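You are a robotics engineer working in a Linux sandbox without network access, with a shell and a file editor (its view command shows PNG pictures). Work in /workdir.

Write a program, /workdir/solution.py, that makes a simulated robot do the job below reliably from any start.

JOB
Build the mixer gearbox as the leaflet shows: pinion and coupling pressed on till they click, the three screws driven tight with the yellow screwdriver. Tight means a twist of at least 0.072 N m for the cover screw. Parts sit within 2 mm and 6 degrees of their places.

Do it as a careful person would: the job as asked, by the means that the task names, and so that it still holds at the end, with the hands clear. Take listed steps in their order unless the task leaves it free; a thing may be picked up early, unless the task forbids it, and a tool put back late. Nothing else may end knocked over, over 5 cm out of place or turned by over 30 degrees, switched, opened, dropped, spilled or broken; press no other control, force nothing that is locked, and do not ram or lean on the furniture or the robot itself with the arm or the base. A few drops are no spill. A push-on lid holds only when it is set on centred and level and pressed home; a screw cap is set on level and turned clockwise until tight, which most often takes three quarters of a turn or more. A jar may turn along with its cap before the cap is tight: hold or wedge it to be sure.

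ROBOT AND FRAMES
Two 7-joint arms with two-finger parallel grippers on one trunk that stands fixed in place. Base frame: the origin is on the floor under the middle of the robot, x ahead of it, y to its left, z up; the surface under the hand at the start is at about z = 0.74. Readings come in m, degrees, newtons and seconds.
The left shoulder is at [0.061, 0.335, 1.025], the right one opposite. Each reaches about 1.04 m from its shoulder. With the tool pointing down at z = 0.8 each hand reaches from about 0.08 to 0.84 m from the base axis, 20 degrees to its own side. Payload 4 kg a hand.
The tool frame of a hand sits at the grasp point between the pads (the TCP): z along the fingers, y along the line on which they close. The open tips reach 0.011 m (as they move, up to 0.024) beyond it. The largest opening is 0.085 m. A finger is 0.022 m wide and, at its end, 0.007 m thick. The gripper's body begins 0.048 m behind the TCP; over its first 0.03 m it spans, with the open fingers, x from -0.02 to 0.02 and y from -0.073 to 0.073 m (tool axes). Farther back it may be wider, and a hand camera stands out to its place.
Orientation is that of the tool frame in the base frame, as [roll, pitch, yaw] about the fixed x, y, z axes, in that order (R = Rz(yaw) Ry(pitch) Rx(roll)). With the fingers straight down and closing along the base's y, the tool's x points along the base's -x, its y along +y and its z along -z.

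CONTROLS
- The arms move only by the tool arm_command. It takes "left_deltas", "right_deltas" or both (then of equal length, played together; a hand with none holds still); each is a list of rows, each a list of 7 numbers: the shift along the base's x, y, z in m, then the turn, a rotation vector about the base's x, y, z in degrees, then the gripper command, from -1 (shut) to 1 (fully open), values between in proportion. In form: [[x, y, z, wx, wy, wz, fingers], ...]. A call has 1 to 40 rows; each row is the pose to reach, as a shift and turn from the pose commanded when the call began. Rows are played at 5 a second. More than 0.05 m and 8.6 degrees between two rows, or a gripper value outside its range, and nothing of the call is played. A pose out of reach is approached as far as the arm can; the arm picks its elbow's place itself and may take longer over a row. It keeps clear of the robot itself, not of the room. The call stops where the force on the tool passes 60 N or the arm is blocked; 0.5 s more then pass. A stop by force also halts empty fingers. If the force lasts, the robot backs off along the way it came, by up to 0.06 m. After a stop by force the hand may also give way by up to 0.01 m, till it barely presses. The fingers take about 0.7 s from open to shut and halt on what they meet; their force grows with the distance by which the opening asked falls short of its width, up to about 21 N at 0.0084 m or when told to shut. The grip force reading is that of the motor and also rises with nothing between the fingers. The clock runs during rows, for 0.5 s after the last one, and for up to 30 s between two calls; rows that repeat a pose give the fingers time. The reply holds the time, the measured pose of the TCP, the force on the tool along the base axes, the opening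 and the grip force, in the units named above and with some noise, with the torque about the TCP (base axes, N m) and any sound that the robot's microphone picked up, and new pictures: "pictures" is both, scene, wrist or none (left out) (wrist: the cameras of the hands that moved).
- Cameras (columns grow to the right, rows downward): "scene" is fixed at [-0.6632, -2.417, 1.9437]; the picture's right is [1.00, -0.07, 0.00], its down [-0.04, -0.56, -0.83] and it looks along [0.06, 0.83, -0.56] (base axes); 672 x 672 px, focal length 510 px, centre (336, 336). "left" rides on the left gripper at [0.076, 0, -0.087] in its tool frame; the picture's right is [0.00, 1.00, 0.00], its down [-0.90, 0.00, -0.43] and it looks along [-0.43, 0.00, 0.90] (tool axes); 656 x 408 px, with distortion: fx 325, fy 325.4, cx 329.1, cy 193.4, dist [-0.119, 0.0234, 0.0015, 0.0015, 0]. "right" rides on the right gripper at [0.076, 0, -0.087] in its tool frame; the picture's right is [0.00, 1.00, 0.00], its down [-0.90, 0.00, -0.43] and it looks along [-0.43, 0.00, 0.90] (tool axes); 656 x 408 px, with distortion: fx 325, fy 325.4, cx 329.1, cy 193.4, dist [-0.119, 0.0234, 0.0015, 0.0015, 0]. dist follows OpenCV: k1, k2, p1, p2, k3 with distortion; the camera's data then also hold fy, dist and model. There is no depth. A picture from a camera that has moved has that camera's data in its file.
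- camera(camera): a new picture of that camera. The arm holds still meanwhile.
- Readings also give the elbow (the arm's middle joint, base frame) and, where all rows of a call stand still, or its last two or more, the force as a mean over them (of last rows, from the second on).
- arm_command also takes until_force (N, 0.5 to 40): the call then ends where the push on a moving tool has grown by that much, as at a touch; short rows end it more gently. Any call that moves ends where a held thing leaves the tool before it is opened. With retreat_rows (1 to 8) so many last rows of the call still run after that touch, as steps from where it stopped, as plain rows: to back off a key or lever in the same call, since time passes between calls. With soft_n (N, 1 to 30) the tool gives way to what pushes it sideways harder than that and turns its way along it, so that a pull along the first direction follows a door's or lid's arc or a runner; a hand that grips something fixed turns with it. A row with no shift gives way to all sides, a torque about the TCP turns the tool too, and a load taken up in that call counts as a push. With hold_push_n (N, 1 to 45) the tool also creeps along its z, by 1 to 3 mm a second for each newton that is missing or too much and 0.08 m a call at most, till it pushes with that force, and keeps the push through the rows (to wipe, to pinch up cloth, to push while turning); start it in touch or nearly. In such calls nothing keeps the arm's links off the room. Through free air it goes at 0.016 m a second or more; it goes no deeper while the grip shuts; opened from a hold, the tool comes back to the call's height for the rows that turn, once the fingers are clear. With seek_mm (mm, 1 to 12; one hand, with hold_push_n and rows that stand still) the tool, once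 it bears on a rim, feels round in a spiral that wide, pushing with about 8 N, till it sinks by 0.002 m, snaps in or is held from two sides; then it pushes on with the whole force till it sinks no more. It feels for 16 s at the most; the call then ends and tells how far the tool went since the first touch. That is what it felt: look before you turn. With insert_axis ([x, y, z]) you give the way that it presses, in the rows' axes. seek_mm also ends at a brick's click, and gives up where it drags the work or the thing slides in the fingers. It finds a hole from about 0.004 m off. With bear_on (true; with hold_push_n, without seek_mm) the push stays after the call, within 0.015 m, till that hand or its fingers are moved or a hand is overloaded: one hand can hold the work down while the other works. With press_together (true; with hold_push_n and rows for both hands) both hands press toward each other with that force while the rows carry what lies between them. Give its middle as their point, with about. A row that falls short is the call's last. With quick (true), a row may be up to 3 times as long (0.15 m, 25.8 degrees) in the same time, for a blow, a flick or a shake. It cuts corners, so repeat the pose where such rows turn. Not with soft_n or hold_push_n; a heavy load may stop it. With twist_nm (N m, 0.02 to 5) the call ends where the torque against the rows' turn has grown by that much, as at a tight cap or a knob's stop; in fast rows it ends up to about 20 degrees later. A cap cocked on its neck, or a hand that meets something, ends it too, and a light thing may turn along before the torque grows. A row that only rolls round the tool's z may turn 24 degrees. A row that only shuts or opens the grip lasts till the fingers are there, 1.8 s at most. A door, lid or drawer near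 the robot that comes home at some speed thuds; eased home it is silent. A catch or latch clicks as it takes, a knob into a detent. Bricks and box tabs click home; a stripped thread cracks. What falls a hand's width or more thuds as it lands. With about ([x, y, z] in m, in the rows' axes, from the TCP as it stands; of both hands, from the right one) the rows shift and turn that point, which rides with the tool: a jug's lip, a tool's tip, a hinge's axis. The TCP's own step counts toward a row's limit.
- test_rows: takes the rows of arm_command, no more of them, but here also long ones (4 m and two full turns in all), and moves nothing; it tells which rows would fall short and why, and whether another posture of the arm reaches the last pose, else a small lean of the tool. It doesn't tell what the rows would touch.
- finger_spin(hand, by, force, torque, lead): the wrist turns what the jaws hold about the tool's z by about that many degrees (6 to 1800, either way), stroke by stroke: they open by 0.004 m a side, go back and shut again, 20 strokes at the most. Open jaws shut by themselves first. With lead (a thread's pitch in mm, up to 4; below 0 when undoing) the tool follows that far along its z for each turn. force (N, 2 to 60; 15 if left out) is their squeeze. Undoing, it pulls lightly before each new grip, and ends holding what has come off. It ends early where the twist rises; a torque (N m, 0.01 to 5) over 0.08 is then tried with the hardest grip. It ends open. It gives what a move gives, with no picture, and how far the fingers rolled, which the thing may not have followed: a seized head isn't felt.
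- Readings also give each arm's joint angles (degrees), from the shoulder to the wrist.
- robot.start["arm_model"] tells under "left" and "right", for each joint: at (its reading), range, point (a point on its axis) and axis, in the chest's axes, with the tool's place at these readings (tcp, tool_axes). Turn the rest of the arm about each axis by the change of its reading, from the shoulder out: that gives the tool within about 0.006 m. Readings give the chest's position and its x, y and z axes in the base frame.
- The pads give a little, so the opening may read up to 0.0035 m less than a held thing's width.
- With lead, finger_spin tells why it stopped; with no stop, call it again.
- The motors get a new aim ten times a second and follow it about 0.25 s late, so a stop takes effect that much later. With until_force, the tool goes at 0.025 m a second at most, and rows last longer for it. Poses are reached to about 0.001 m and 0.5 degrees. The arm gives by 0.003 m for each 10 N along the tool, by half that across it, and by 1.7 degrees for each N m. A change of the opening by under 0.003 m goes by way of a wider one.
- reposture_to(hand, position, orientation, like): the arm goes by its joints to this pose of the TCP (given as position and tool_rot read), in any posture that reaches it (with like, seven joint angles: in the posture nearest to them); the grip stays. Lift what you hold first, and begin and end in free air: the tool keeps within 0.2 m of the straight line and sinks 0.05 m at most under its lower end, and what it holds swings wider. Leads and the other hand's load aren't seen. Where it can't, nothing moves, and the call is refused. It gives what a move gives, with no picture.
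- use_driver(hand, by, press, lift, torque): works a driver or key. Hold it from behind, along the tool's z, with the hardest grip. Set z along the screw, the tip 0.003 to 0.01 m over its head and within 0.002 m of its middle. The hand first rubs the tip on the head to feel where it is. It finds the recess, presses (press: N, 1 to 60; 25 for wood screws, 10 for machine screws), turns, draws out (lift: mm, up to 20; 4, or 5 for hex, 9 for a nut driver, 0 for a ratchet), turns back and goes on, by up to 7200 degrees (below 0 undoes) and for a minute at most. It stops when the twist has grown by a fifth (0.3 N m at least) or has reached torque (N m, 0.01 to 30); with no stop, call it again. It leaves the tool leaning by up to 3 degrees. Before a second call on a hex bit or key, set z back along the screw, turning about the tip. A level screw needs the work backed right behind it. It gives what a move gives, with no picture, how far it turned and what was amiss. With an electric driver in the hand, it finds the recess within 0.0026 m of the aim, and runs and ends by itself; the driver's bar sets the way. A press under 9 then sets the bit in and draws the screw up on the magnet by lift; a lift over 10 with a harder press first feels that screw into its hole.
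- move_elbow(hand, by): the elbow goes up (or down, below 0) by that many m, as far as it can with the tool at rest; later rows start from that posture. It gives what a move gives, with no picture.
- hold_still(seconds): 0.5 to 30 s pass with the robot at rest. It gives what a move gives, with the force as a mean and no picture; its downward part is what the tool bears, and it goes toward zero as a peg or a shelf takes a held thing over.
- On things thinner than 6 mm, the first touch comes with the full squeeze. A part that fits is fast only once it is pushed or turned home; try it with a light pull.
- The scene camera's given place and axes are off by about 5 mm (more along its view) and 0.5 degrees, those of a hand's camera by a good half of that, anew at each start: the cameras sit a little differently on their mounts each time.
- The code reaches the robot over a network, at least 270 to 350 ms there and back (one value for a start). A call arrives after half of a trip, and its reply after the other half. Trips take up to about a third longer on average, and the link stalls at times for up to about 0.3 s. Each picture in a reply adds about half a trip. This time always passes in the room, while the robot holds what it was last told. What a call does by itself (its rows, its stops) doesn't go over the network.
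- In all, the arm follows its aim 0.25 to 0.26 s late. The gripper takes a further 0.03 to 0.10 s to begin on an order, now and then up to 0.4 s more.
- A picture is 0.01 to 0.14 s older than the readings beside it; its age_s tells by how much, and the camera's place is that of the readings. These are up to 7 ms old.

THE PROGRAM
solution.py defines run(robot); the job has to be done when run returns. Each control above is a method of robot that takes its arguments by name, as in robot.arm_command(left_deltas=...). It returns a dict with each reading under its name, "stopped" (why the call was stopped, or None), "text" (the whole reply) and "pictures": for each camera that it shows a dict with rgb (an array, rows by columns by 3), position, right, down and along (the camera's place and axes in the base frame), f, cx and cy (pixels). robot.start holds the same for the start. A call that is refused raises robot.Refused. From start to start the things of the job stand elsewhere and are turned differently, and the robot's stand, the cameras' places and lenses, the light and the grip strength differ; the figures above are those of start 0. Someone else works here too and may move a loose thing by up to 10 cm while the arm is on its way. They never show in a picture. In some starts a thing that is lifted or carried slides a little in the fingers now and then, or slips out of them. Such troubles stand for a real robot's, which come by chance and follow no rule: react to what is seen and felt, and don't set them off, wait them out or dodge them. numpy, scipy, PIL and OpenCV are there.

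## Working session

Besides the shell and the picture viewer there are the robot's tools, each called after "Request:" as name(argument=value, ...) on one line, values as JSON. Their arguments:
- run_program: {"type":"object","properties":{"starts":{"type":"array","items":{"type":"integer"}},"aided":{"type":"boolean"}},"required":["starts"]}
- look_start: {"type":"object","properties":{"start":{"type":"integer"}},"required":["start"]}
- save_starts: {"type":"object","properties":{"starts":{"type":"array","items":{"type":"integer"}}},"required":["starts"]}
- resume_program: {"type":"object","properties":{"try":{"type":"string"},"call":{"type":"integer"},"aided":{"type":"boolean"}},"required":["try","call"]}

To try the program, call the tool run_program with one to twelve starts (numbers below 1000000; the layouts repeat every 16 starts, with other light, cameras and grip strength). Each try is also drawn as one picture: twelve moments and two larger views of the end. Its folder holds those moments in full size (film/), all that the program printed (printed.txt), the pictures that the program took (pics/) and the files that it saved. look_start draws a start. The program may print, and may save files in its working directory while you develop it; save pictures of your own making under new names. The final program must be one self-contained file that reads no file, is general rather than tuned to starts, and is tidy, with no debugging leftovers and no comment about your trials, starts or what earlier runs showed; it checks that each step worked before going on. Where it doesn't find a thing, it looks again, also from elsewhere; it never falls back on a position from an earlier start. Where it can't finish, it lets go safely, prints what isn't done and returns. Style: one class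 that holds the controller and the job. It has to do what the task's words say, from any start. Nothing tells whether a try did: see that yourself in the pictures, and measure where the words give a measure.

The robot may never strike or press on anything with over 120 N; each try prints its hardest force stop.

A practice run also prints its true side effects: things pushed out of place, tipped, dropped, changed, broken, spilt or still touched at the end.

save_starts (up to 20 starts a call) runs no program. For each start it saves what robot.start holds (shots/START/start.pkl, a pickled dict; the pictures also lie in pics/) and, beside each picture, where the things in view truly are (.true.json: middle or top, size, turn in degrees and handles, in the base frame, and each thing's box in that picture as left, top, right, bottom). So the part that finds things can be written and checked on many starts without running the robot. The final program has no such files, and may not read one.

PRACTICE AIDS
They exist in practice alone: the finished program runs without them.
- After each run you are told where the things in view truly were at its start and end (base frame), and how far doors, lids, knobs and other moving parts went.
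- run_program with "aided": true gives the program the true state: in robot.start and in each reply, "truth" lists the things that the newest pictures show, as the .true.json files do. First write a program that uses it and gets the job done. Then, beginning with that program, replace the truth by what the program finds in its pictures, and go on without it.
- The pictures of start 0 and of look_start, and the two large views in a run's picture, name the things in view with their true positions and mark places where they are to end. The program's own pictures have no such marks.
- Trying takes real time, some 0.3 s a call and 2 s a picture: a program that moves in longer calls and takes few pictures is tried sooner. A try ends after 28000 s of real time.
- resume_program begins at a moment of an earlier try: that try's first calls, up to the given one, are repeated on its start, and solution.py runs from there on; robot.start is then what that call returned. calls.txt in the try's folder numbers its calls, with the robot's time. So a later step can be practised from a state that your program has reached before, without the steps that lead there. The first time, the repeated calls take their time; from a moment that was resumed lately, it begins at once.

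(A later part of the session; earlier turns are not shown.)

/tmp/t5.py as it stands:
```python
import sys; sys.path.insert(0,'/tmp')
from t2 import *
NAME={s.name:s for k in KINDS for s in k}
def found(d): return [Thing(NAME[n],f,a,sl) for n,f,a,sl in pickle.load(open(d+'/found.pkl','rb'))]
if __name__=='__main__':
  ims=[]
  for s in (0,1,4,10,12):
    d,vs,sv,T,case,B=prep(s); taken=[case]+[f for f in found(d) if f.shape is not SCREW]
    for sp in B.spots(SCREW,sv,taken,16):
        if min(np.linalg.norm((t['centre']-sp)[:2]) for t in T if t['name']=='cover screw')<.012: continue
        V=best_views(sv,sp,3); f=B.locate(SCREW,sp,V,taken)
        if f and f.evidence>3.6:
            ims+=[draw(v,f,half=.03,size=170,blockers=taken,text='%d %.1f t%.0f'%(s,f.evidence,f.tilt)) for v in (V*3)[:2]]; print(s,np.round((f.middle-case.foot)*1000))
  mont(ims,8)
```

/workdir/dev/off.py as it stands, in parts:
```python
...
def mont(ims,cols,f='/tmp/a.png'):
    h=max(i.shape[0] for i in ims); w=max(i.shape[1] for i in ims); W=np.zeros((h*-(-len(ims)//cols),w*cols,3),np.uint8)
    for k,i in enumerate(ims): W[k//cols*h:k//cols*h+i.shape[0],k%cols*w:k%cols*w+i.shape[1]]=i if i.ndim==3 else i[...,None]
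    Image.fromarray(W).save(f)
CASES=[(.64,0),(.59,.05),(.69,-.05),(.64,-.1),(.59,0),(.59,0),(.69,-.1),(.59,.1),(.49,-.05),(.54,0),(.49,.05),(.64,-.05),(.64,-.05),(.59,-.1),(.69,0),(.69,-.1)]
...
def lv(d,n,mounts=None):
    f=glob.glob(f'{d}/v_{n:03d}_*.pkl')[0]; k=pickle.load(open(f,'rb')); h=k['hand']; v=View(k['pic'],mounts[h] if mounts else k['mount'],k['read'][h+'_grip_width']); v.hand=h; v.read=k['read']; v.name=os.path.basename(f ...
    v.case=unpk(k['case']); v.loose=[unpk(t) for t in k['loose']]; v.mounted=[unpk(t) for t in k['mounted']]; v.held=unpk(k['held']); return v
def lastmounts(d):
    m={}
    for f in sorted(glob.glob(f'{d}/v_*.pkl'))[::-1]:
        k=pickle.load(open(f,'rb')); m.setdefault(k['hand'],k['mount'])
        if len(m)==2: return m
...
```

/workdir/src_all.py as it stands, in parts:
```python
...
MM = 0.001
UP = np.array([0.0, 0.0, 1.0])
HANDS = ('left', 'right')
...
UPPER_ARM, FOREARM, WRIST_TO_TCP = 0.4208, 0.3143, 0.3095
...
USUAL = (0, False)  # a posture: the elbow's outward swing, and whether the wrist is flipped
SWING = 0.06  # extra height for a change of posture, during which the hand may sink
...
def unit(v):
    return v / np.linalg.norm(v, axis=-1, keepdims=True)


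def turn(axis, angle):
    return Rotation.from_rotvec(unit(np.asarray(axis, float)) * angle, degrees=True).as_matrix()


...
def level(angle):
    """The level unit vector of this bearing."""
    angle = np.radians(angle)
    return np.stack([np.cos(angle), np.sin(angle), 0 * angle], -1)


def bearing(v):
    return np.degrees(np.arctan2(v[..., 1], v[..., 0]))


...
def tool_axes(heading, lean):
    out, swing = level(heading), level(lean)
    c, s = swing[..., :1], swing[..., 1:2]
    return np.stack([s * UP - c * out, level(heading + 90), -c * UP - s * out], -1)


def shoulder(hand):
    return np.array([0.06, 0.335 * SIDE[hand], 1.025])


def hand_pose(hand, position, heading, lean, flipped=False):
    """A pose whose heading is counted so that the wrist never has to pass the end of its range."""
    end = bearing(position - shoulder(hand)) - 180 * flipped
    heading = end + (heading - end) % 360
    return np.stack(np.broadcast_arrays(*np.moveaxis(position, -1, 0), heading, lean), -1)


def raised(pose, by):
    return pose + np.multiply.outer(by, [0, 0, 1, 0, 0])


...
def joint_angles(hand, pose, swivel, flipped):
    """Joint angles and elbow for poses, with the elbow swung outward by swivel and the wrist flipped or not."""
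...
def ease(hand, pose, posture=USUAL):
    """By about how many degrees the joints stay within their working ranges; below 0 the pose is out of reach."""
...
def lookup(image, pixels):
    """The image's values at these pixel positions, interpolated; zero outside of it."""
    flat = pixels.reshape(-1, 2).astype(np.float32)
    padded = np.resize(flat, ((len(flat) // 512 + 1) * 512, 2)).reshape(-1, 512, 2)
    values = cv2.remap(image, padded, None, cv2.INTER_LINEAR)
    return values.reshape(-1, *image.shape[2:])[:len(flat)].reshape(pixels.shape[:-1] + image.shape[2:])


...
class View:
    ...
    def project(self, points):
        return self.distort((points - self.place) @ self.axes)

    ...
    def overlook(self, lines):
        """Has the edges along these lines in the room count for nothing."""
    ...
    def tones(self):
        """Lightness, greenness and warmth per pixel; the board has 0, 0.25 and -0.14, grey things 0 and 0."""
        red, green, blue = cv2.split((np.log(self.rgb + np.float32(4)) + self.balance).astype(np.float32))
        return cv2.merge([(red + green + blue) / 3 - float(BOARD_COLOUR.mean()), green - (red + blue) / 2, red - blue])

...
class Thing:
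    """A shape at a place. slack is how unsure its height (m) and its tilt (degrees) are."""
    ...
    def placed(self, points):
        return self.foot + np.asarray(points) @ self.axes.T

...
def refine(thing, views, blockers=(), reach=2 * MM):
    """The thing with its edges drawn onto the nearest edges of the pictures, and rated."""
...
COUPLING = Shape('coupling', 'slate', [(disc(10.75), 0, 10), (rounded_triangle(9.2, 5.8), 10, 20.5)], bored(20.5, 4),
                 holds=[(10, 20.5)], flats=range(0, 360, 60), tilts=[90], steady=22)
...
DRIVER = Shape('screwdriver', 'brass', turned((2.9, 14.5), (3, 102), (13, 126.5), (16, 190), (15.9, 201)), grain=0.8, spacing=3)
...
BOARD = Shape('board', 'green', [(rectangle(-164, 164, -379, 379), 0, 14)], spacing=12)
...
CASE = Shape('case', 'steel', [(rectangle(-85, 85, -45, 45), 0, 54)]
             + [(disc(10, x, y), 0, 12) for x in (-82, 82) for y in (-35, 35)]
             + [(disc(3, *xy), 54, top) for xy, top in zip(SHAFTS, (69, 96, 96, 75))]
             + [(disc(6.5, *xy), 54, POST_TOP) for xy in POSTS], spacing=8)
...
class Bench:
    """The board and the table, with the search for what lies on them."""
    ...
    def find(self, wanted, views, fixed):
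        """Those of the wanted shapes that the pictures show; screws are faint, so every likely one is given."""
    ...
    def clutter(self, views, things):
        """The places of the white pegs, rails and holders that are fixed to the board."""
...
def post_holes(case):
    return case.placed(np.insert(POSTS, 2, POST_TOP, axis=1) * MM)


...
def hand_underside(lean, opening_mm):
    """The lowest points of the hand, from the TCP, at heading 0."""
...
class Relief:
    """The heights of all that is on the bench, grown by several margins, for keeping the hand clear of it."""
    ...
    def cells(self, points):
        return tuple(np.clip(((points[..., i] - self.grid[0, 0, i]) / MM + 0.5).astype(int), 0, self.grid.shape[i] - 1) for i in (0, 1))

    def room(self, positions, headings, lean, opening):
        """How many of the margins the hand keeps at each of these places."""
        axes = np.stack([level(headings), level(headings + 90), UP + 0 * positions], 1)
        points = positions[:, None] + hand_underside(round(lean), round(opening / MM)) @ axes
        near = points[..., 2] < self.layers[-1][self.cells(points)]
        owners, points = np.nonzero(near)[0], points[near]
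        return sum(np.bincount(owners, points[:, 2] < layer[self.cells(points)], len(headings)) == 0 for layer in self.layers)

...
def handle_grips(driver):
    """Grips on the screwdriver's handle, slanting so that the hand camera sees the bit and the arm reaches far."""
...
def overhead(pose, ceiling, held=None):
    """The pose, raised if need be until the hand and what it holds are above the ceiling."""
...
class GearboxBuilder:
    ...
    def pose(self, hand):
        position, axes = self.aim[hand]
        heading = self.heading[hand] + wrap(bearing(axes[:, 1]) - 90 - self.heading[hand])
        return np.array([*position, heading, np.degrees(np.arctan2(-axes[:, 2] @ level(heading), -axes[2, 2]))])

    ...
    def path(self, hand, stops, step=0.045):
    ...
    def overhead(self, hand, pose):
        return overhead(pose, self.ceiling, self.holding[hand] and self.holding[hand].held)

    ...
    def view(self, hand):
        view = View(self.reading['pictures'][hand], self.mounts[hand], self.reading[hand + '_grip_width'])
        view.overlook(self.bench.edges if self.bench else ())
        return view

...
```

View /tmp/a.png

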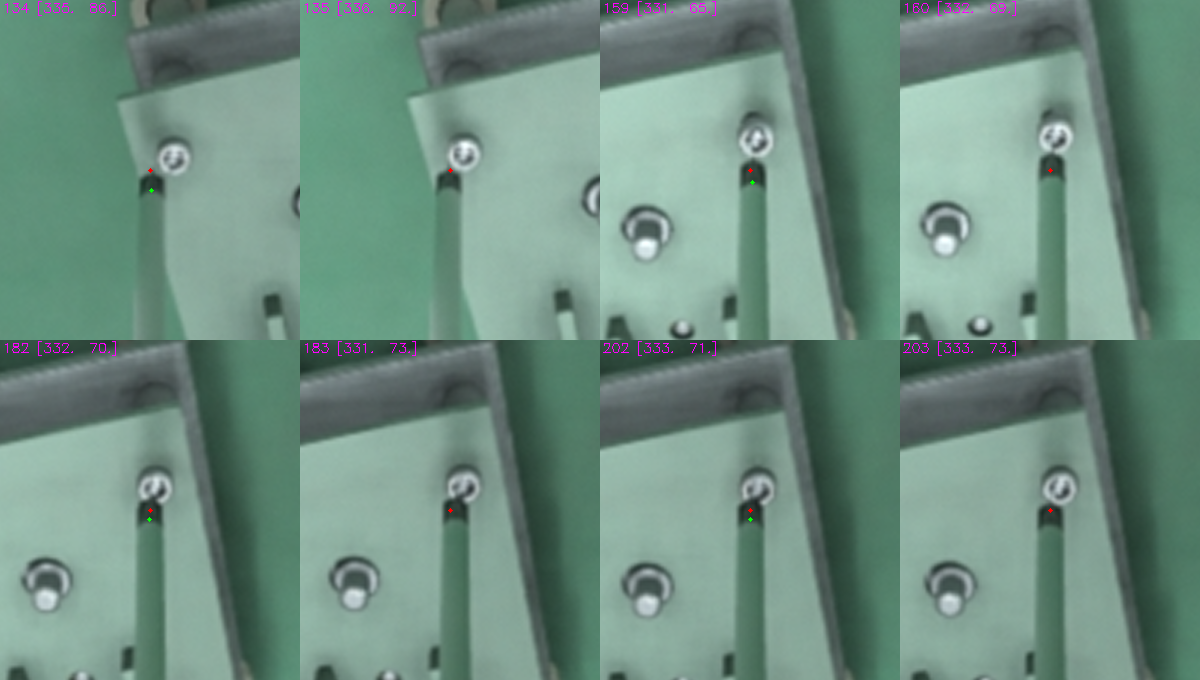

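```bash
cd /workdir; cat > /tmp/v2.py <<'E'
exec(open('/workdir/dev/off.py').read())
def fb(view, near, search):
    offsets = np.arange(-search - 8, search + 8, 0.25)
    pixels = near + np.stack(np.meshgrid(offsets, offsets), -1)
    light = np.minimum(np.exp(lookup(view.tones[..., 0], pixels)), 0.65)
    def mean(right, down, width, height):
        return np.roll(cv2.blur(light, (4 * width + 1, 4 * height + 1)), (-round(4 * down), -round(4 * right)), (0, 1))
    around=(mean(-5.5, -2, 2, 4) + mean(5.5, -2, 2, 4) + 2 * mean(0, 1.5, 8, 3)) / 4
    contrast = around - mean(0, -2, 9, 4)
    contrast *= np.linalg.norm(pixels - near, axis=-1) < search
    i=contrast.argmax(); p=pixels.reshape(-1,2)[i]
    second=(contrast*(np.linalg.norm(pixels-p,axis=-1)>7)).max()
    return contrast.max(), contrast.max()/around.ravel()[i], second, *(p-near)
for s in (4,6,8,9):
    d=f'/workdir/runs/023_start{s}'; R=[]
    for f in sorted(glob.glob(d+'/v_*take_aim*.pkl')+glob.glob(d+'/v_*gauge*.pkl')):
        n=int(os.path.basename(f)[2:5]); v=lv(d,n); t=v.held; ring=t.placed([0,0,DRIVER.prisms[0][2]]); mark=ring+2.4*MM*unit(np.cross(t.axis,np.cross(v.place-ring,t.axis)))
        R.append(fb(v,v.project(mark),14))
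    R=np.array(R); print(s,len(R)); print(np.percentile(R,[0,5,50,95,100],axis=0).T.round(2))
E
python /tmp/v2.py; cat /tmp/t8.py
```

```text
4 94
[[ 0.11  0.13  0.16  0.21  0.25]
 [ 0.16  0.2   0.25  0.33  0.41]
 [ 0.    0.    0.01  0.01  0.02]
 [-2.5  -1.25  0.    1.59  2.25]
 [-3.   -1.44  1.5   4.34  6.75]]
6 97
[[ 0.11  0.12  0.13  0.19  0.2 ]
 [ 0.18  0.19  0.21  0.3   0.32]
 [ 0.    0.    0.01  0.01  0.01]
 [-2.75 -1.6  -0.5   0.75  1.25]
 [-4.   -2.75  0.    2.5   4.  ]]
8 86
[[ 0.15  0.15  0.18  0.24  0.29]
 [ 0.23  0.24  0.28  0.38  0.47]
 [ 0.01  0.01  0.02  0.03  0.04]
 [-2.5  -1.75 -0.25  1.44  5.25]
 [-3.75 -2.44 -0.25  2.38  7.75]]
9 42
[[ 0.    0.13  0.16  0.17  0.23]
 [ 0.    0.2   0.25  0.27  0.37]
 [ 0.    0.    0.01  0.01  0.02]
 [-1.5  -1.24 -0.5   0.5   1.  ]
 [-6.25 -3.99 -0.62  1.49  3.5 ]]
import sys; sys.path.insert(0,'/tmp')
from t5 import *
class R: start=None
def fmt(r): return '%s%d/%d%s o%.0f'%(r.hand[0],r.pose[3]-bearing(r.pose[:3]-shoulder(r.hand)),r.pose[4],'' if r.posture==USUAL else r.posture,r.opening*1000)
for s in map(int,sys.argv[1:]):
    d,vs,sv,T,case,B=prep(s); F=found(d); t0=time.time()
    rest=[f for f in F if f.shape is not SCREW]
    S=B.find(Counter([SCREW]),sv,[case]+rest); tr=[np.array(t['centre']) for t in T if t['name']=='cover screw']
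    print(s,' '.join('t%.0f e%.1f d%.1f|'%(f.tilt,f.evidence,1000*min(np.linalg.norm(f.middle-c) for c in tr)) for f in S),round(time.time()-t0))
    J=GearboxBuilder.__new__(GearboxBuilder); J.bench,J.case,J.mounted,J.loose,J.struck,J.setbacks,J.ceiling=B,case,[],rest+S,[],Counter(),B.top+.13
    J.clutter=B.clutter(sv,[case]+J.loose); J.pose=lambda h:hand_pose(h,PARKED[h],180,10)
    for th in [f for f in J.loose if f.shape is DRIVER or f.tilt>60]:
        for force in ((None,'left') if th.shape is DRIVER else (None,)):
            t0=time.time()
            if force: J.driving_hand=lambda:force
            seat=next((q for q in GEAR_TRAIN+SCREW_SEATS+[COUPLING_SEAT] if q.shape is th.shape),None); goal=seat and J.goal(seat)
            try: p=J.plan(th,goal); print('   ',th.shape.name,fmt(p.take),fmt(p.put),'direct' if p.goal is goal else '','w%.1f c%.1f'%(p.grip.width*1e3,p.grip.cost+p.take.cost),round(time.time()-t0))
            except Trouble as e: print('   ',e); J.loose.append(th)
```

```bash
cd /workdir; sed -n '/MOUNTED screw/,$p' runs/023_start6/log.txt | grep -v '^     #' | cut -c1-150 | awk '/   S v/{n++; if(n%4!=1 && $0 !~ /STOP/) next} {print}' | sed -n '/screwdriver m/,$p' | head -70; for s in 7 9 10; do grep -h "stock\|screwdriver\|!!" runs/023_start$s/log.txt | tail -7 | cut -c1-200; done
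```

```text
   seen v81 screwdriver m0.45 e10.0 err [ 0.2 -2.7 -3.3] tilt 86/0
   grasp r86/56(0, True) w 33.3/33.0 open 47 held [ 75.7  -0.  149.2] plan [ 76.8  -0.  147.9] q [  29   52   -1   77 -133  -89   42]
   gauged [ 75.1   1.  148.6]
   S v83 over -0.3 rz 856.4 drift [ 0.3  0.2 -0.2] head m0.32 [0. 0.] hd -50 sw 38  scr [-0.4  0.9] 137.0 0.86 0
   S v87 over -0.3 rz 855.7 drift [-1.4 -1.7  0.8] head m0.35 [-0.1 -0.5] hd -50 sw 30  scr [-0.2 -0.9] 164.0 0.859 0
  !! take_aim #443 v90: the screwdriver has shifted in the fingers
   set down r86/56(0, True) [ 560.4 -302.4  777.6]
stock pling(-183,-205)13 river(-129,-266)t86_14
   seen v99 screwdriver m0.44 e9.6 err [ 0.1 -2.4 -3.3] tilt 86/0
   grasp r86/56(0, True) w 33.1/33.0 open 47 held [ 76.6   0.  148.8] plan [ 76.8   0.  147.9] q [  28   52   -2   77 -133  -89   42]
   gauged [ 76.6   0.2 148.2]
   S v102 over -0.4 rz 854.9 drift [-0.2  0.2  0.1] head m0.35 [0.3 0.1] hd -50 sw 36  scr [-0.3 -1.1] 166.0 0.858 0
   S v106 over -0.0 rz 854.1 drift [-2.  -0.4  1.2] head m0.42 [-0.  -0.4] hd -50 sw 30  scr [-0.  -0.3] 163.0 0.857 0
   S v110 over -0.3 rz 853.7 drift [-0.9 -0.8  0.6] head m0.30 [-0.3 -1.3] hd -50 sw 27  scr [-0.  -0.7] 163.0 0.857 0
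   S v114 over 0.1 rz 852.8 drift [-0.2 -0.8  0.1] head m0.38 [ 0.  -0.1] hd -50 sw 38  scr [-0. -1.] 162.0 0.856 0
   S v118 over 0.0 rz 852.3 drift [-0.9 -1.3  0.6] head m0.36 [-0.2 -0.7] hd 2 sw 44 STOP scr [-0.  -0.6] 157.0 0.855 0
  !! take_aim #619 v119: the screwdriver has shifted in the fingers
   set down r86/56(0, True) [ 560.4 -302.4  777.6]
stock pling(-183,-205)13 river(-126,-267)t86_16
   seen v128 screwdriver m0.45 e9.9 err [ 0.8 -3.  -3.3] tilt 86/0
   grasp r86/56(0, True) w 33.3/33.0 open 47 held [ 76.4  -0.  148.6] plan [ 76.8  -0.  147.9] q [  28   53   -1   76 -133  -89   42]
   gauged [ 76.4   0.6 148.1]
   S v130 over -0.5 rz 852.1 drift [ 0.1  0.3 -0.1] head m0.41 [0. 0.] hd -12 sw 45 STOP scr [ 0.1 -1.1] 124.0 0.855 0
   S v131 over -0.1 rz 851.8 drift [ 1.9  0.1 -1.1] head m0.45 [-0.1  0.1] hd -22 sw 38 STOP scr [ 0. -1.] 112.0 0.855 0
   S v132 over 0.0 rz 851.6 drift [ 2.7  0.5 -1.6] head m0.44 [-0.   0.2] hd -31 sw 35 STOP scr [-0.  -0.8] 102.0 0.855 0
TIGHT t1718 rt2197 #670
   gauged [ 79.1   0.3 146.6]
   S v134 over -0.0 rz 856.4 drift [-0.1 -0.2  0.1] head m0.30 [0. 0.] hd -50 sw 36  scr [0.4 0.3] 32.0 0.86 0
   S v138 over 0.1 rz 855.8 drift [-1.6 -1.4  1. ] head m0.31 [-0.  -0.3] hd -50 sw 29  scr [-0.6 -1. ] 62.0 0.859 0
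   S v142 over -0.1 rz 855.2 drift [-0.5 -0.6  0.3] head m0.19 [1.  4.7] hd -50 sw 35  scr [-0.6 -0.8] 59.0 0.858 0
   S v146 over -0.1 rz 854.5 drift [-2.4 -1.6  1.5] head m0.22 [-0.1  1.2] hd -50 sw 28  scr [-0.7 -1. ] 56.0 0.857 0
  !! take_aim #797 v148: the screwdriver has shifted in the fingers
   set down r86/56(0, True) [ 560.4 -302.4  777.6]
stock pling(-183,-205)13 river(-128,-267)t86_16
   seen v157 screwdriver m0.46 e10.2 err [ 0.4 -3.2 -3.3] tilt 86/0
   grasp r86/56(0, True) w 33.2/33.0 open 47 held [ 77.1   0.  147.6] plan [ 76.8   0.  147.9] q [  28   53   -1   76 -133  -89   42]
   gauged [ 77.3   0.5 147. ]
   S v161 over -0.3 rz 853.4 drift [-0.6 -0.9  0.4] head m0.29 [-0.4 -0.3] hd -50 sw 32  scr [-0.1 -0.3] 63.0 0.857 0
   S v165 over -0.1 rz 852.5 drift [-2.2 -0.8  1.3] head m0.40 [-0.1 -0.1] hd -50 sw 27  scr [-0.4 -0.7] 63.0 0.856 0
   S v169 over 0.0 rz 851.9 drift [-2.9 -1.1  1.6] head m0.34 [0.6 1.3] hd -5 sw 46 STOP scr [0.  0.1] 58.0 0.855 0
   S v170 over 0.0 rz 851.8 drift [-1.1 -0.8  0.6] head m0.42 [-0.3 -0.5] hd -11 sw 41 STOP scr [-0.2 -0.2] 17.0 0.855 0
   S v171 over 0.1 rz 851.7 drift [ 1.4 -0.3 -0.8] head m0.45 [-0.1 -0.3] hd -19 sw 35 STOP scr [-0.3 -0.4] 7.0 0.855 0
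TIGHT t2287 rt2831 #937
   gauged [ 79.5  -0.1 146.2]
   S v174 over -0.3 rz 856.2 drift [ 0.9 -0.2 -0.5] head m0.31 [0.2 0.5] hd -50 sw 30  scr [ 0.3 -0.1] 57.0 0.86 0
  !! take_aim #969 v176: the screwdriver has shifted in the fingers
   set down r86/56(0, True) [ 560.4 -302.4  777.6]
stock pling(-183,-205)13 river(-127,-266)t86_15
   seen v185 screwdriver m0.46 e10.1 err [-0.1 -2.7 -3.3] tilt 86/0
   grasp r86/56(0, True) w 33.2/33.0 open 47 held [ 76.4   0.  148.1] plan [ 76.8   0.  147.9] q [  28   52   -2   77 -133  -89   42]
   gauged [ 76.4   1.1 147.1]
   S v189 over -0.2 rz 855.4 drift [-0.6 -0.8  0.4] head m0.35 [0.5 0.7] hd -50 sw 30  scr [-0.  -0.1] 66.0 0.859 0
  !! take_aim #1032 v191: the screwdriver has shifted in the fingers
   set down r86/56(0, True) [ 560.4 -302.4  777.6]
stock pling(-183,-205)13 river(-129,-265)t86_15
   seen v200 screwdriver m0.46 e10.1 err [ 0.2 -2.8 -3.3] tilt 86/0
   grasp r86/56(0, True) w 32.9/33.0 open 47 held [ 76.1   0.  149.3] plan [ 76.8   0.  147.9] q [  29   52   -2   77 -133  -89   42]
   gauged [ 76.3   0.2 148.6]
   S v204 over -0.0 rz 854.7 drift [-0.2 -0.3  0.1] head m0.35 [-0.3  0.1] hd -50 sw 28  scr [-0.3 -1. ] 63.0 0.858 0
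   S v208 over -0.2 rz 854.1 drift [-2.4 -1.   1.4] head m0.39 [-0. -0.] hd -50 sw 37  scr [-0.6 -1. ] 64.0 0.857 0
   S v212 over -0.2 rz 853.5 drift [-2.7 -0.7  1.5] head m0.41 [-0.1 -0.1] hd -50 sw 26  scr [-0.5 -0.9] 62.0 0.856 0
  !! take_aim #1153 v213: the screwdriver has shifted in the fingers
   set down r86/56(0, True) [ 560.4 -302.4  777.6]
stock pling(-183,-205)13 river(-128,-267)t86_16
   seen v222 screwdriver m0.45 e10.0 err [-0.3 -2.3 -3.3] tilt 86/0
   grasp r86/56(0, True) w 33.3/33.0 open 47 held [ 76.9   0.  147.3] plan [ 76.8   0.  147.9] q [  28   52   -1   77 -133  -88   42]
   gauged [ 76.6   0.3 147.7]
   S v227 over -0.2 rz 851.7 drift [-2.9 -1.3  1.6] head m0.40 [0.  0.3] hd -50 sw 28  scr [-0.3 -0.6] 61.0 0.856 0
   S v230 over 0.1 rz 850.9 drift [-0.1 -1.4  0.1] head m0.36 [0.2 0.7] hd -6 sw 46 STOP scr [-0.5 -0.9] 151.0 0.855 0
   S v231 over 0.1 rz 850.8 drift [ 0.2 -1.5 -0.1] head m0.35 [0.1 0.4] hd -14 sw 41 STOP scr [-0.4 -0.6] 108.0 0.855 0
  !! fetch #342 v98: there is no way to grip the screwdriver
stock pling(107,-128)15 river(-130,-266)t86_16
  !! fetch #348 v106: there is no way to grip the screwdriver
stock pling(107,-128)15 river(-130,-266)t86_15
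  !! fetch #354 v114: there is no way to grip the screwdriver
stock pling(107,-128)15 river(-130,-266)t86_16
  !! fetch #360 v122: there is no way to grip the screwdriver
  !! fetch #773 v158: there is no way to grip the screwdriver
stock pling(-84,-236)14 river(-126,-273)t86_16
  !! fetch #779 v166: there is no way to grip the screwdriver
stock pling(-84,-236)14 river(-126,-273)t86_14
  !! fetch #785 v174: there is no way to grip the screwdriver
stock pling(-84,-236)14 river(-126,-273)t86_14
  !! fetch #791 v182: there is no way to grip the screwdriver
  !! fetch #337 v96: there is no way to grip the screwdriver
stock pling(-78,-250)14 river(-107,-265)t86_14
  !! fetch #343 v104: there is no way to grip the screwdriver
stock pling(-78,-250)14 river(-107,-265)t86_12
  !! fetch #349 v112: there is no way to grip the screwdriver
stock pling(-78,-250)14 river(-107,-265)t86_12
  !! fetch #355 v120: there is no way to grip the screwdriver
```

```bash
cd /workdir; cat > /tmp/v3.py <<'E'
exec(open('/workdir/dev/off.py').read())
ims=[]
for s,n in ((7,114),(9,174),(10,112)):
    d=f'/workdir/runs/023_start{s}'; m=lastmounts(d); sv=[lv(d,i,m) for i in range(n+1,n+9)]; v=sv[0]
    k=lv(d,n); case=k.case
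    B=Bench(refine(Thing(BOARD,case.foot-[.0256,0,.014],np.eye(3)),sv,[case],4*MM),sv)
    for w in sv: w.overlook(B.edges)
    fixed=[case]+k.mounted; loose=B.find(Counter([COUPLING,DRIVER]),sv,fixed); cl=B.clutter(sv,fixed+loose)
    drv=[t for t in loose if t.shape is DRIVER][0]; R=Relief(B,fixed+[t for t in loose if t is not drv],cl)
    print(s,drv.middle,bearing(drv.axis))
    for g in list(handle_grips(drv))[::3]:
        pos=g.foot-tool_axes(g.headings,g.lean)@g.held.foot
        print('  room',[int(R.room(pos,g.headings,g.lean,g.width+2*gap)[0]) for gap in (0,.003,.007)], {h:[round(float(ease(h,np.stack([p:=hand_pose(h,pos,g.headings,g.lean),raised(overhead(p,.884,g.held),SWING)]),po).min())) for po in ((0,True),(20,True),(45,True),USUAL,(45,False))] for h in HANDS})
    print(joint_angles('right',hand_pose('right',pos,g.headings,g.lean),0,True))
    H=np.clip((R.layers[0]-.74)/.04,0,1)*255; im=np.dstack([H]*3).astype(np.uint8)
    c=R.cells(drv.placed(drv.shape.corners)); im[c]=(255,255,0)
    u=pos[0]+hand_underside(round(g.lean),39)@np.stack([level(g.headings[0]),level(g.headings[0]+90),UP]); bad=u[:,2]<R.layers[0][R.cells(u)]
    im[R.cells(u[u[:,2]<.775])]=(0,160,255); im[R.cells(u[bad])]=(255,0,0)
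    r,cc=R.cells(drv.middle); ims.append(cv2.resize(im[r-100:r+140,cc-120:cc+240][::-1,::-1],None,fx=1.5,fy=1.5,interpolation=0))
mont(ims,2)
E
python /tmp/v3.py
```

```text
7 [ 0.4587 -0.1656  0.7659] 89.49690634695285
  room [0, 0, 0] {'left': [41, 23, 1, -12, -20], 'right': [0, -15, -37, -2, -37]}
  room [4, 4, 4] {'left': [41, 23, 1, -11, -18], 'right': [-1, -16, -38, -2, -38]}
  room [4, 4, 4] {'left': [40, 23, 1, -11, -19], 'right': [1, -14, -37, -2, -37]}
  room [0, 0, 4] {'left': [40, 22, 1, -11, -21], 'right': [3, -12, -35, -2, -35]}
(array([[  49.9758,   70.4477,    0.    ,   63.1649, -147.9591,  -94.6108,   27.5315]]), array([[ 0.315 , -0.0313,  1.1658]]))
9 [ 0.414  -0.2727  0.7667] 87.92274872346208
  room [0, 0, 0] {'left': [32, 15, -11, -8, -11], 'right': [19, 8, -21, -10, -26]}
  room [2, 0, 0] {'left': [32, 15, -12, -7, -12], 'right': [19, 7, -22, -10, -27]}
  room [0, 0, 0] {'left': [32, 15, -13, -7, -12], 'right': [19, 8, -21, -10, -26]}
  room [0, 0, 0] {'left': [31, 15, -15, -7, -12], 'right': [19, 10, -20, -11, -26]}
(array([[  45.428 ,   61.5142,   -0.    ,   89.8773, -145.0862,  -78.7569,   19.2556]]), array([[ 0.3196, -0.0715,  1.2257]]))
10 [ 0.3826 -0.2152  0.7661] 82.69135867473561
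  room [0, 0, 0] {'left': [39, 22, 1, -13, -27], 'right': [11, -4, -28, -11, -30]}
  room [0, 0, 0] {'left': [39, 22, 1, -13, -29], 'right': [10, -5, -29, -11, -29]}
  room [0, 0, 0] {'left': [39, 22, 1, -13, -27], 'right': [12, -4, -28, -11, -30]}
  room [0, 0, 0] {'left': [38, 21, 1, -12, -26], 'right': [12, -2, -26, -12, -30]}
(array([[  49.6479,   64.3478,    0.    ,   80.8294, -153.0046,  -86.6262,   18.1747]]), array([[ 0.3056, -0.0459,  1.2072]]))
```

View /tmp/a.png

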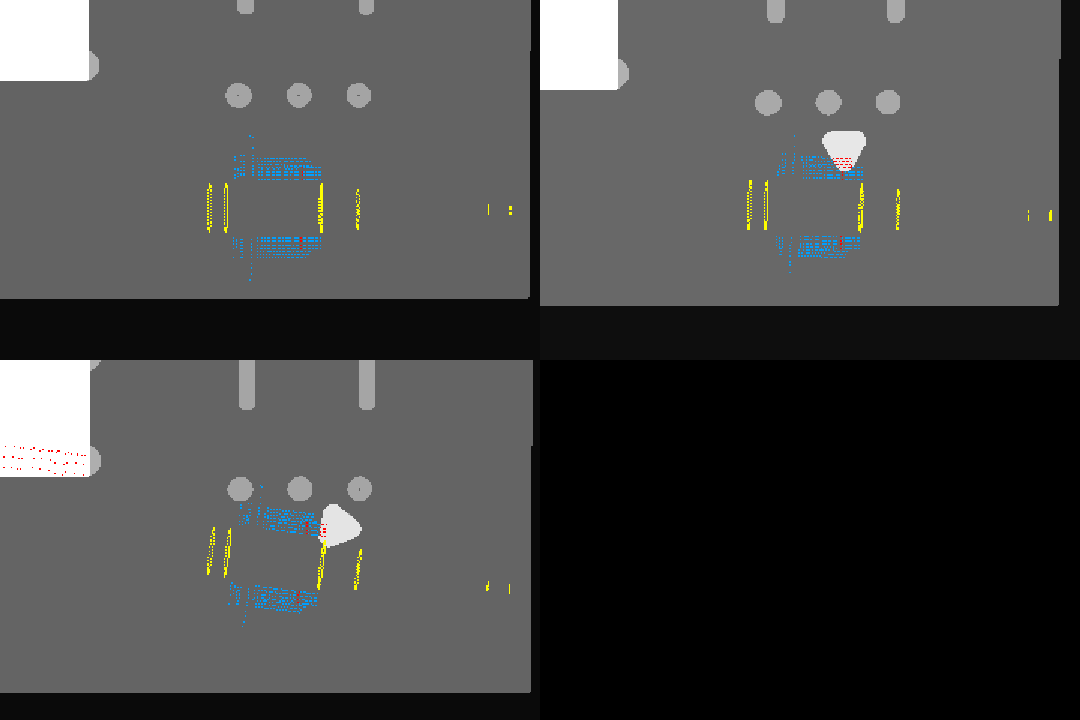

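```bash
cd /workdir; cat > /tmp/v4.py <<'E'
exec(open('/workdir/dev/off.py').read())
def parts(hand,pose,posture):
    q, elbow = joint_angles(hand, pose, *posture)
    wrist = pose[..., :3] - WRIST_TO_TCP * tool_axes(pose[..., 3], pose[..., 4])[..., 2]
    return np.array([2 * (q[..., 1] - 11), q[..., 3] - 20, 2 * (138 - q[..., 3]), 165 - abs(q[..., 4]),
                   2 * (112 - abs(q[..., 5])), abs(q[..., 5]) - 10, 150 - abs(q[..., 6]), 300 * (elbow[..., 2] - 0.97),
                   500 * (wrist[..., 2] - 0.84), 300 * (np.hypot(wrist[..., 0], wrist[..., 1]) - 0.25)]).round()
for z in (.777,.91,.97):
  for po in ((0,True),(-20,True),USUAL,(-20,False)):
    p=hand_pose('right',np.array([.4587,-.1,z]),89.5,56); print(z,po,parts('right',p,po))
for hand in HANDS:
  print(hand)
  for y in np.arange(-.45,-.04,.05):
    row=''
    for x in np.arange(.28,.68,.04):
        c=''
        for yaw in (70,90,110):
            e=max(min(ease(hand,hand_pose(hand,np.array([x,y,z])+.066*level(yaw),yaw,56),po) for z in (.777,.97)) for po in ((0,True),(20,True),(-20,True),USUAL))
            c+='#' if e>10 else '+' if e>0 else '.'
        row+=c+' '
    print('%.2f'%y,row)
for s,(x,y) in enumerate(CASES):
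    case=Thing(CASE,np.array([x,y,.754]),turn(UP,-90)); print(s,{h:round(np.hypot(*(post_holes(case) - shoulder(h))[:, :2].T).max(),3) for h in HANDS},end='; ')
E
python /tmp/v4.py; cat /tmp/k1.py | head -30
```

```text
0.777 (0, True) [121.  40. 156.  16.  31.  87. 122.  57.  55.  71.]
0.777 (-20, True) [124.  40. 156.   1.  40.  82. 111.  53.  55.  71.]
0.777 (0, False) [121.  40. 156. 134.  31.  87.  -2.  57.  55.  71.]
0.777 (-20, False) [124.  40. 156. 149.  40.  82.   9.  53.  55.  71.]
0.91 (0, True) [ 97.  41. 155.  18.  11.  96. 116.  81. 122.  71.]
0.91 (-20, True) [100.  41. 155.   4.  21.  91. 105.  78. 122.  71.]
0.91 (0, False) [ 97.  41. 155. 132.  11.  96.   4.  81. 122.  71.]
0.91 (-20, False) [100.  41. 155. 146.  21.  91.  15.  78. 122.  71.]
0.97 (0, True) [ 88.  38. 160.  19.  -0. 102. 112.  89. 152.  71.]
0.97 (-20, True) [ 92.  38. 160.   6.  10.  97. 101.  86. 152.  71.]
0.97 (0, False) [ 88.  38. 160. 131.  -0. 102.   8.  89. 152.  71.]
0.97 (-20, False) [ 92.  38. 160. 144.  10.  97.  19.  86. 152.  71.]
left
-0.45 ##. ##+ ##+ ##+ ### .## .## .## .+# ..# 
-0.40 ##. ##. ##+ ### ### ### .## .## .## .+# 
-0.35 #+. ##. ##+ ### ### ### ### .## .## .## 
-0.30 #+. ##. ##. ### ### ### ### ### .## .## 
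-0.25 ##. ##. ##+ ### ### ### ### ### +## .## 
-0.20 ##. ##. ##+ ### ### ### ### ### ### .## 
-0.15 #+. ##. ##. ##+ ### ### ### ### ### +## 
-0.10 #.. #+. ##. ##. ### ### ### ### ### +## 
-0.05 #.. #.. ##. ##. ##+ ### ### ### ### ### 
right
-0.45 ##. ##. ##. ##+ ### ### ### ### +## .## 
-0.40 ##. ##. ##+ ### ### ### ### +## +## .## 
-0.35 #+. ##. ##+ ### ### ### +## +## .## .## 
-0.30 #+. +#. ##. ### +## +## +## .## .## .## 
-0.25 +#. +#. +#+ +## .## .## .## .## .+# ..# 
-0.20 .+. ++. .#+ .## .## .+# .+# .+# ..# ..# 
-0.15 .+. .++ .+# .+# ..# .+# ..# ..# ..# ..# 
-0.10 ..+ ..# ..# ..# ..# ..# ..# ..# ..# ..+ 
-0.05 ..+ ..+ ..+ ..+ ..+ ..+ ..+ ... ... ... 
0 {'left': np.float64(0.735), 'right': np.float64(0.71)}; 1 {'left': np.float64(0.666), 'right': np.float64(0.702)}; 2 {'left': np.float64(0.805), 'right': np.float64(0.726)}; 3 {'left': np.float64(0.795), 'right': np.float64(0.658)}; 4 {'left': np.float64(0.694), 'right': np.float64(0.67)}; 5 {'left': np.float64(0.694), 'right': np.float64(0.67)}; 6 {'left': np.float64(0.834), 'right': np.float64(0.702)}; 7 {'left': np.float64(0.641), 'right': np.float64(0.736)}; 8 {'left': np.float64(0.65), 'right': np.float64(0.561)}; 9 {'left': np.float64(0.654), 'right': np.float64(0.631)}; 10 {'left': np.float64(0.584), 'right': np.float64(0.63)}; 11 {'left': np.float64(0.764), 'right': np.float64(0.683)}; 12 {'left': np.float64(0.764), 'right': np.float64(0.683)}; 13 {'left': np.float64(0.757), 'right': np.float64(0.614)}; 14 {'left': np.float64(0.778), 'right': np.float64(0.752)}; 15 {'left': np.float64(0.834), 'right': np.float64(0.702)}; import sys; sys.path.insert(0,'/workdir/dev')
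from off import *
np.set_printoptions(precision=0)
for hand,tip in (('right',(.69,.075)),('right',(.59,-.025)),('right',(.456,-.12)),('right',(.456,-.17))):
    tip=np.array([*tip,.868]); rad=bearing(tip-shoulder(hand)); print(hand,tip[:2]*1000,np.linalg.norm((tip-shoulder(hand))[:2]))
    for sw in (0,20,40,60,80,100):
        row=[]
        for hd in (50,25,0,-25,-50):
            pose=np.array([*tip-tool_axes(np.array(rad+hd),np.array(-31.))@[.078,0,.149],rad+hd,-31]); q,e=joint_angles(hand,pose,sw,True)
            row.append('%4.0f(%3.0f %4.0f %4.0f %4.0f)'%(ease(hand,pose,(sw,True)),q[1],q[4],q[5],q[6]))
        print(sw,*row)
```

```bash
cd /workdir; grep -v '^     #' runs/023_start9/log.txt | grep -B5 -A3 '!! take_aim\|!! gauge\|!! drive' | cut -c1-150; grep -h "!!" runs/02[123]*/log.txt | sed 's/#[0-9]* v[0-9]*//' | cut -c1-110 | sort | uniq -c | sort -rn | head -30; cat dev/x1.py | head -30
```

```text
   S v103 over -0.0 rz 855.9 drift [10.5 -1.8 -6.7] head m0.24 [ 0.2 -0.9] hd -50 sw 20  scr [ 0.2 -1. ] 68.0 0.858 0
   S v104 over 0.0 rz 855.7 drift [12.3 -2.2 -8. ] head m0.35 [0.3 0.2] hd -50 sw 20  scr [ 0.4 -0.9] -22.0 0.858 0
   S v105 over -0.3 rz 855.6 drift [14.1 -2.4 -9.3] head m0.21 [ 1.  -0.6] hd -50 sw 20  scr [ 0.4 -0.9] -112.0 0.858 0
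   S v106 over -0.2 rz 855.4 drift [ 16.8  -2.3 -11.3] head m0.00 [-3.  -1.5] hd -50 sw 21  scr [ 0.4 -0.9] 158.0 0.858 0
   S v107 over 0.0 rz 855.2 drift [ 19.9  -2.9 -13.7] head m0.00 [-3.  -1.5] hd -50 sw 21  scr [-0.6 -0.9] 68.0 0.858 0
  !! take_aim #714 v108: the screwdriver has shifted in the fingers
   set down r68/56(0, True) [ 410.5 -201.6  778.5]
stock pling(-84,-236)14 river(-126,-273)t86_16
  !! fetch #729 v116: there is no way to grip the screwdriver
     28   !! fetch : there is no way to grip the screwdriver
     16   !! set_down : the arm cannot change its posture
     11   !! take_aim : the screwdriver has shifted in the fingers
     11   !! drive : the bit does not find the recess
      9   !! gauge_bit : the arm cannot change its posture
      8   !! fetch : there is no way to grip the screw
      7   !! fetch : the white gear was not found
      6   !! relocate : the screw is not where it was seen
      5   !! grasp : the move was stopped: stopped in row 7 (right hand): the held thing left the tool; the commanded 
      5   !! fetch : there is no way to grip the white gear
      2   !! mount : the white gear is not mounted
      2   !! mount : the screw is not mounted
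      2   !! insert : the screw does not go onto its seat
      2   !! grasp : the screw is not in the fingers as it should be
      1   !! stroke : the screwdriver has shifted in the fingers
      1   !! set_down : the arm cannot change its posture: it found no way there; nothing moved
      1   !! relocate : the pinion is not where it was seen
      1   !! relocate : the long bush is not where it was seen
      1   !! relocate : the black gear is not where it was seen
      1   !! insert : the cover does not go onto its seat
      1   !! insert : the arm cannot change its posture
      1   !! grasp : the pinion is not in the fingers as it should be
      1   !! grasp : the move was stopped: stopped in row 3 (left hand): the held thing left the tool; the commanded p
      1   !! grasp : the fingers did not close on the white gear
      1   !! grasp : the fingers did not close on the pinion
      1   !! grasp : the fingers did not close on the long bush
      1   !! gauge_bit : the screwdriver has shifted in the fingers
      1   !! fetch : there is no way to grip the short bush
      1   !! drive : a screw does not get tight
_build = Dev.build
def build(s):
    s.find_bench(); s.take_stock(); c = s.case.foot[:2]
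    if not any(np.linalg.norm(c - p) < .01 for p in ((.59,-.1),(.69,0))):
        for seat in GEAR_TRAIN + SCREW_SEATS + [COUPLING_SEAT]: s.mount(seat)
        return
    for seat in GEAR_TRAIN[-1:] + SCREW_SEATS: s.mount(seat)
    plan = s.fetch(DRIVER); hand = 'right'
    s.move(hand, s.overhead(hand, np.array([*s.pose(hand)[:4], -20])))
    for k, seat in enumerate(SCREW_SEATS):
        s.PRESS = (6, 10, 8)[k]
        try: s.drive(hand, seat)
        except Trouble as e: log(e); continue
        if k < 2:
            recess = s.in_hand(hand).foot - .007 * UP; recess[:2] = s.goal(seat).foot[:2]
            for tw in (.15, .2, .3, .5):
                s.TWIST = tw; log('twist', tw)
                s.move(hand, s.driving_pose(hand, recess + 0.008 * UP, bearing(recess - shoulder(hand)) + 50)); s.lower_elbow(hand)
                s.stroke(hand, recess, bearing(recess - shoulder(hand)) + 50)
            s.TWIST = .1
    s.put_back(plan); s.park(hand)
Dev.build = build
```

```bash
cd /workdir; grep -v '^     #' runs/023_start9/log.txt | sed -n '/screwdriver m/,/!! take_aim/p' | cut -c1-135 | awk 'NR<4||NR%2==0'; grep -B1 "STOP" runs/023_start9/log.txt | head -0; grep "torque" runs/023_start[469]/log.txt | cut -c1-170 | sed 's/.*arm_command r//' | head -12
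```

```text
   seen v66 screwdriver m0.46 e10.5 err [ 0.2 -2.  -2.3] tilt 86/0
   grasp r68/56(0, True) w 33.4/33.0 open 47 held [ 76.4  -0.  148.2] plan [ 76.8  -0.  147.9] q [  47   47   -1   89 -146  -92   27]
   gauged [ 75.9  -0.2 147.9]
   S v68 over -0.3 rz 857.4 drift [-0.2 -0.2  0.1] head m0.37 [0. 0.] hd -50 sw 34  scr [ 1.  -0.4] -65.0 0.86 0
   S v70 over -0.0 rz 856.9 drift [ 1.7 -0.6 -1. ] head m0.32 [0.2 0.1] hd -50 sw 30  scr [ 1.  -0.3] 178.0 0.859 0
   S v72 over -0.2 rz 856.7 drift [ 2.5 -1.2 -1.4] head m0.33 [ 0.  -0.3] hd -49 sw 25  scr [ 0.9 -0.6] -3.0 0.859 0
   S v74 over -0.1 rz 856.4 drift [ 2.1 -1.2 -1.2] head m0.29 [-0.2 -0.6] hd -50 sw 34  scr [ 0.8 -0.6] 178.0 0.859 0
   S v76 over 0.1 rz 856.1 drift [-1.  -2.1  0.6] head m0.35 [0.1 0.1] hd -50 sw 30  scr [ 0.8 -0.4] -3.0 0.858 0
   S v78 over 0.1 rz 855.8 drift [ 2.  -1.5 -1.1] head m0.32 [-0.   0.4] hd -50 sw 24  scr [0.8 0.6] 175.0 0.858 0
   S v80 over -0.2 rz 855.6 drift [ 3.4 -1.3 -1.9] head m0.30 [-0.3 -0.4] hd -50 sw 33  scr [ 0.8 -0.2] -4.0 0.857 0
   S v82 over -0.1 rz 855.4 drift [ 3.4 -1.8 -1.9] head m0.31 [-0.1  0.3] hd -50 sw 29  scr [ 0.7 -0.3] 174.0 0.857 0
   S v84 over -0.1 rz 855.0 drift [ 2.  -2.1 -1.1] head m0.32 [0.1 0.1] hd -50 sw 26  scr [ 0.8 -0.5] -7.0 0.857 0
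   S v86 over -0.3 rz 854.7 drift [ 2.2 -1.7 -1.2] head m0.37 [-0.2 -0.4] hd -50 sw 34  scr [ 0.6 -0.9] 172.0 0.856 0
   S v88 over -0.1 rz 854.2 drift [ 1.9 -1.2 -1. ] head m0.39 [ 0. -0.] hd -50 sw 29  scr [ 0.5 -1. ] -11.0 0.856 0
   S v90 over -0.3 rz 854.0 drift [ 1.5 -1.1 -0.8] head m0.40 [-0.   0.1] hd -50 sw 25  scr [ 0.5 -0.9] 171.0 0.855 0
   S v92 over -0.3 rz 853.6 drift [ 1.  -0.9 -0.5] head m0.41 [-0.1 -0.2] hd -43 sw 34 STOP scr [ 0.4 -1. ] -12.0 0.855 0
   S v94 over 0.2 rz 853.3 drift [ 2.9 -0.5 -1.6] head m0.46 [-0. -0.] hd 35 sw 65 STOP scr [ 0.4 -1. ] -96.0 0.855 0
   gauged [ 80.3  -0.5 146.5]
   S v97 over -0.3 rz 857.0 drift [ 1.6 -0.5 -1. ] head m0.27 [-0.   0.2] hd -50 sw 28  scr [0.4 0.3] -115.0 0.86 0
   S v99 over -0.1 rz 856.5 drift [ 4.5 -0.9 -2.8] head m0.34 [-0.   0.1] hd -50 sw 22  scr [ 0.4 -0. ] 66.0 0.859 0
   S v101 over -0.2 rz 856.3 drift [ 7.  -1.1 -4.3] head m0.39 [-0.1 -0. ] hd -50 sw 19  scr [0.2 0.1] -114.0 0.859 0
   S v103 over -0.0 rz 855.9 drift [10.5 -1.8 -6.7] head m0.24 [ 0.2 -0.9] hd -50 sw 20  scr [ 0.2 -1. ] 68.0 0.858 0
   S v105 over -0.3 rz 855.6 drift [14.1 -2.4 -9.3] head m0.21 [ 1.  -0.6] hd -50 sw 20  scr [ 0.4 -0.9] -112.0 0.858 0
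   S v107 over 0.0 rz 855.2 drift [ 19.9  -2.9 -13.7] head m0.00 [-3.  -1.5] hd -50 sw 21  scr [-0.6 -0.9] 68.0 0.858 0
   seen v125 screwdriver m0.44 e9.8 err [-0.4 -2.1 -2.3] tilt 86/0
stock pling(-84,-236)14 river(-126,-273)t86_15
  !! fetch #753 v134: there is no way to grip the screwdriver
  !! fetch #761 v142: there is no way to grip the screwdriver
  !! fetch #767 v150: there is no way to grip the screwdriver
  !! fetch #773 v158: there is no way to grip the screwdriver
  !! fetch #779 v166: there is no way to grip the screwdriver
  !! fetch #785 v174: there is no way to grip the screwdriver
  !! fetch #791 v182: there is no way to grip the screwdriver
 {'hold_push_n': 6, 'twist_nm': 0.1} [ 588.    70.8 1017.5] F [0.0, -0.6, 1.1] T [-0.01, -0.02, 0.02] w31.8 q [  -2  
 {'hold_push_n': 6, 'twist_nm': 0.1} [ 585.8   70.2 1017.1] F [0.4, -1.6, 1.5] T [-0.05, 0.05, 0.01] w31.8 q [  -2   
 {'hold_push_n': 6, 'twist_nm': 0.1} [ 584.5   69.9 1017. ] F [0.5, -1.2, 0.2] T [-0.02, 0.01, 0.01] w31.8 q [   0   
 {'hold_push_n': 6, 'twist_nm': 0.1} [ 615.6  -67.5 1017.8] F [0.0, 0.8, 0.9] T [0.01, -0.04, 0.06] w32.2 q [  12   4
 {'hold_push_n': 6, 'twist_nm': 0.1} [ 621.6  -76.7 1017.5] F [0.4, 0.3, 0.3] T [0.01, 0.04, -0.01] w32.2 q [ -19   5
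 {'hold_push_n': 6, 'twist_nm': 0.1} [ 619.9  -76.  1017.2] F [-0.5, -0.5, 1.7] T [-0.04, -0.06, -0.01] w32.2 q [ -20
 {'hold_push_n': 6, 'twist_nm': 0.1} [ 551.3  -74.7 1017.3] F [0.5, -0.3, 0.7] T [0.08, 0.01, 0.05] w33.3 q [ -28   
 {'hold_push_n': 6, 'twist_nm': 0.1} [ 551.5  -74.9 1017.3] F [-0.1, -0.2, 0.8] T [-0.09, 0.02, 0.02] w33.3 q [ -28 
 {'hold_push_n': 6, 'twist_nm': 0.1} [ 551.3  -73.7 1017.2] F [0.2, 0.2, 0.6] T [-0.08, 0.01, -0.04] w33.3 q [ -26  
 {'hold_push_n': 6, 'twist_nm': 0.1} [ 683.5  -27.4 1019. ] F [0.6, 0.9, 0.6] T [0.07, -0.04, 0.0] w32.0 q [  -2   46
 {'hold_push_n': 6, 'twist_nm': 0.1} [ 682.2  -29.8 1017.9] F [0.7, 1.1, 2.2] T [-0.01, -0.01, 0.0] w33.3 q [   1   4
 {'hold_push_n': 6, 'twist_nm': 0.1} [ 681.1  -27.6 1017.9] F [2.0, -1.3, 0.8] T [-0.03, 0.04, 0.01] w33.3 q [   7   
```

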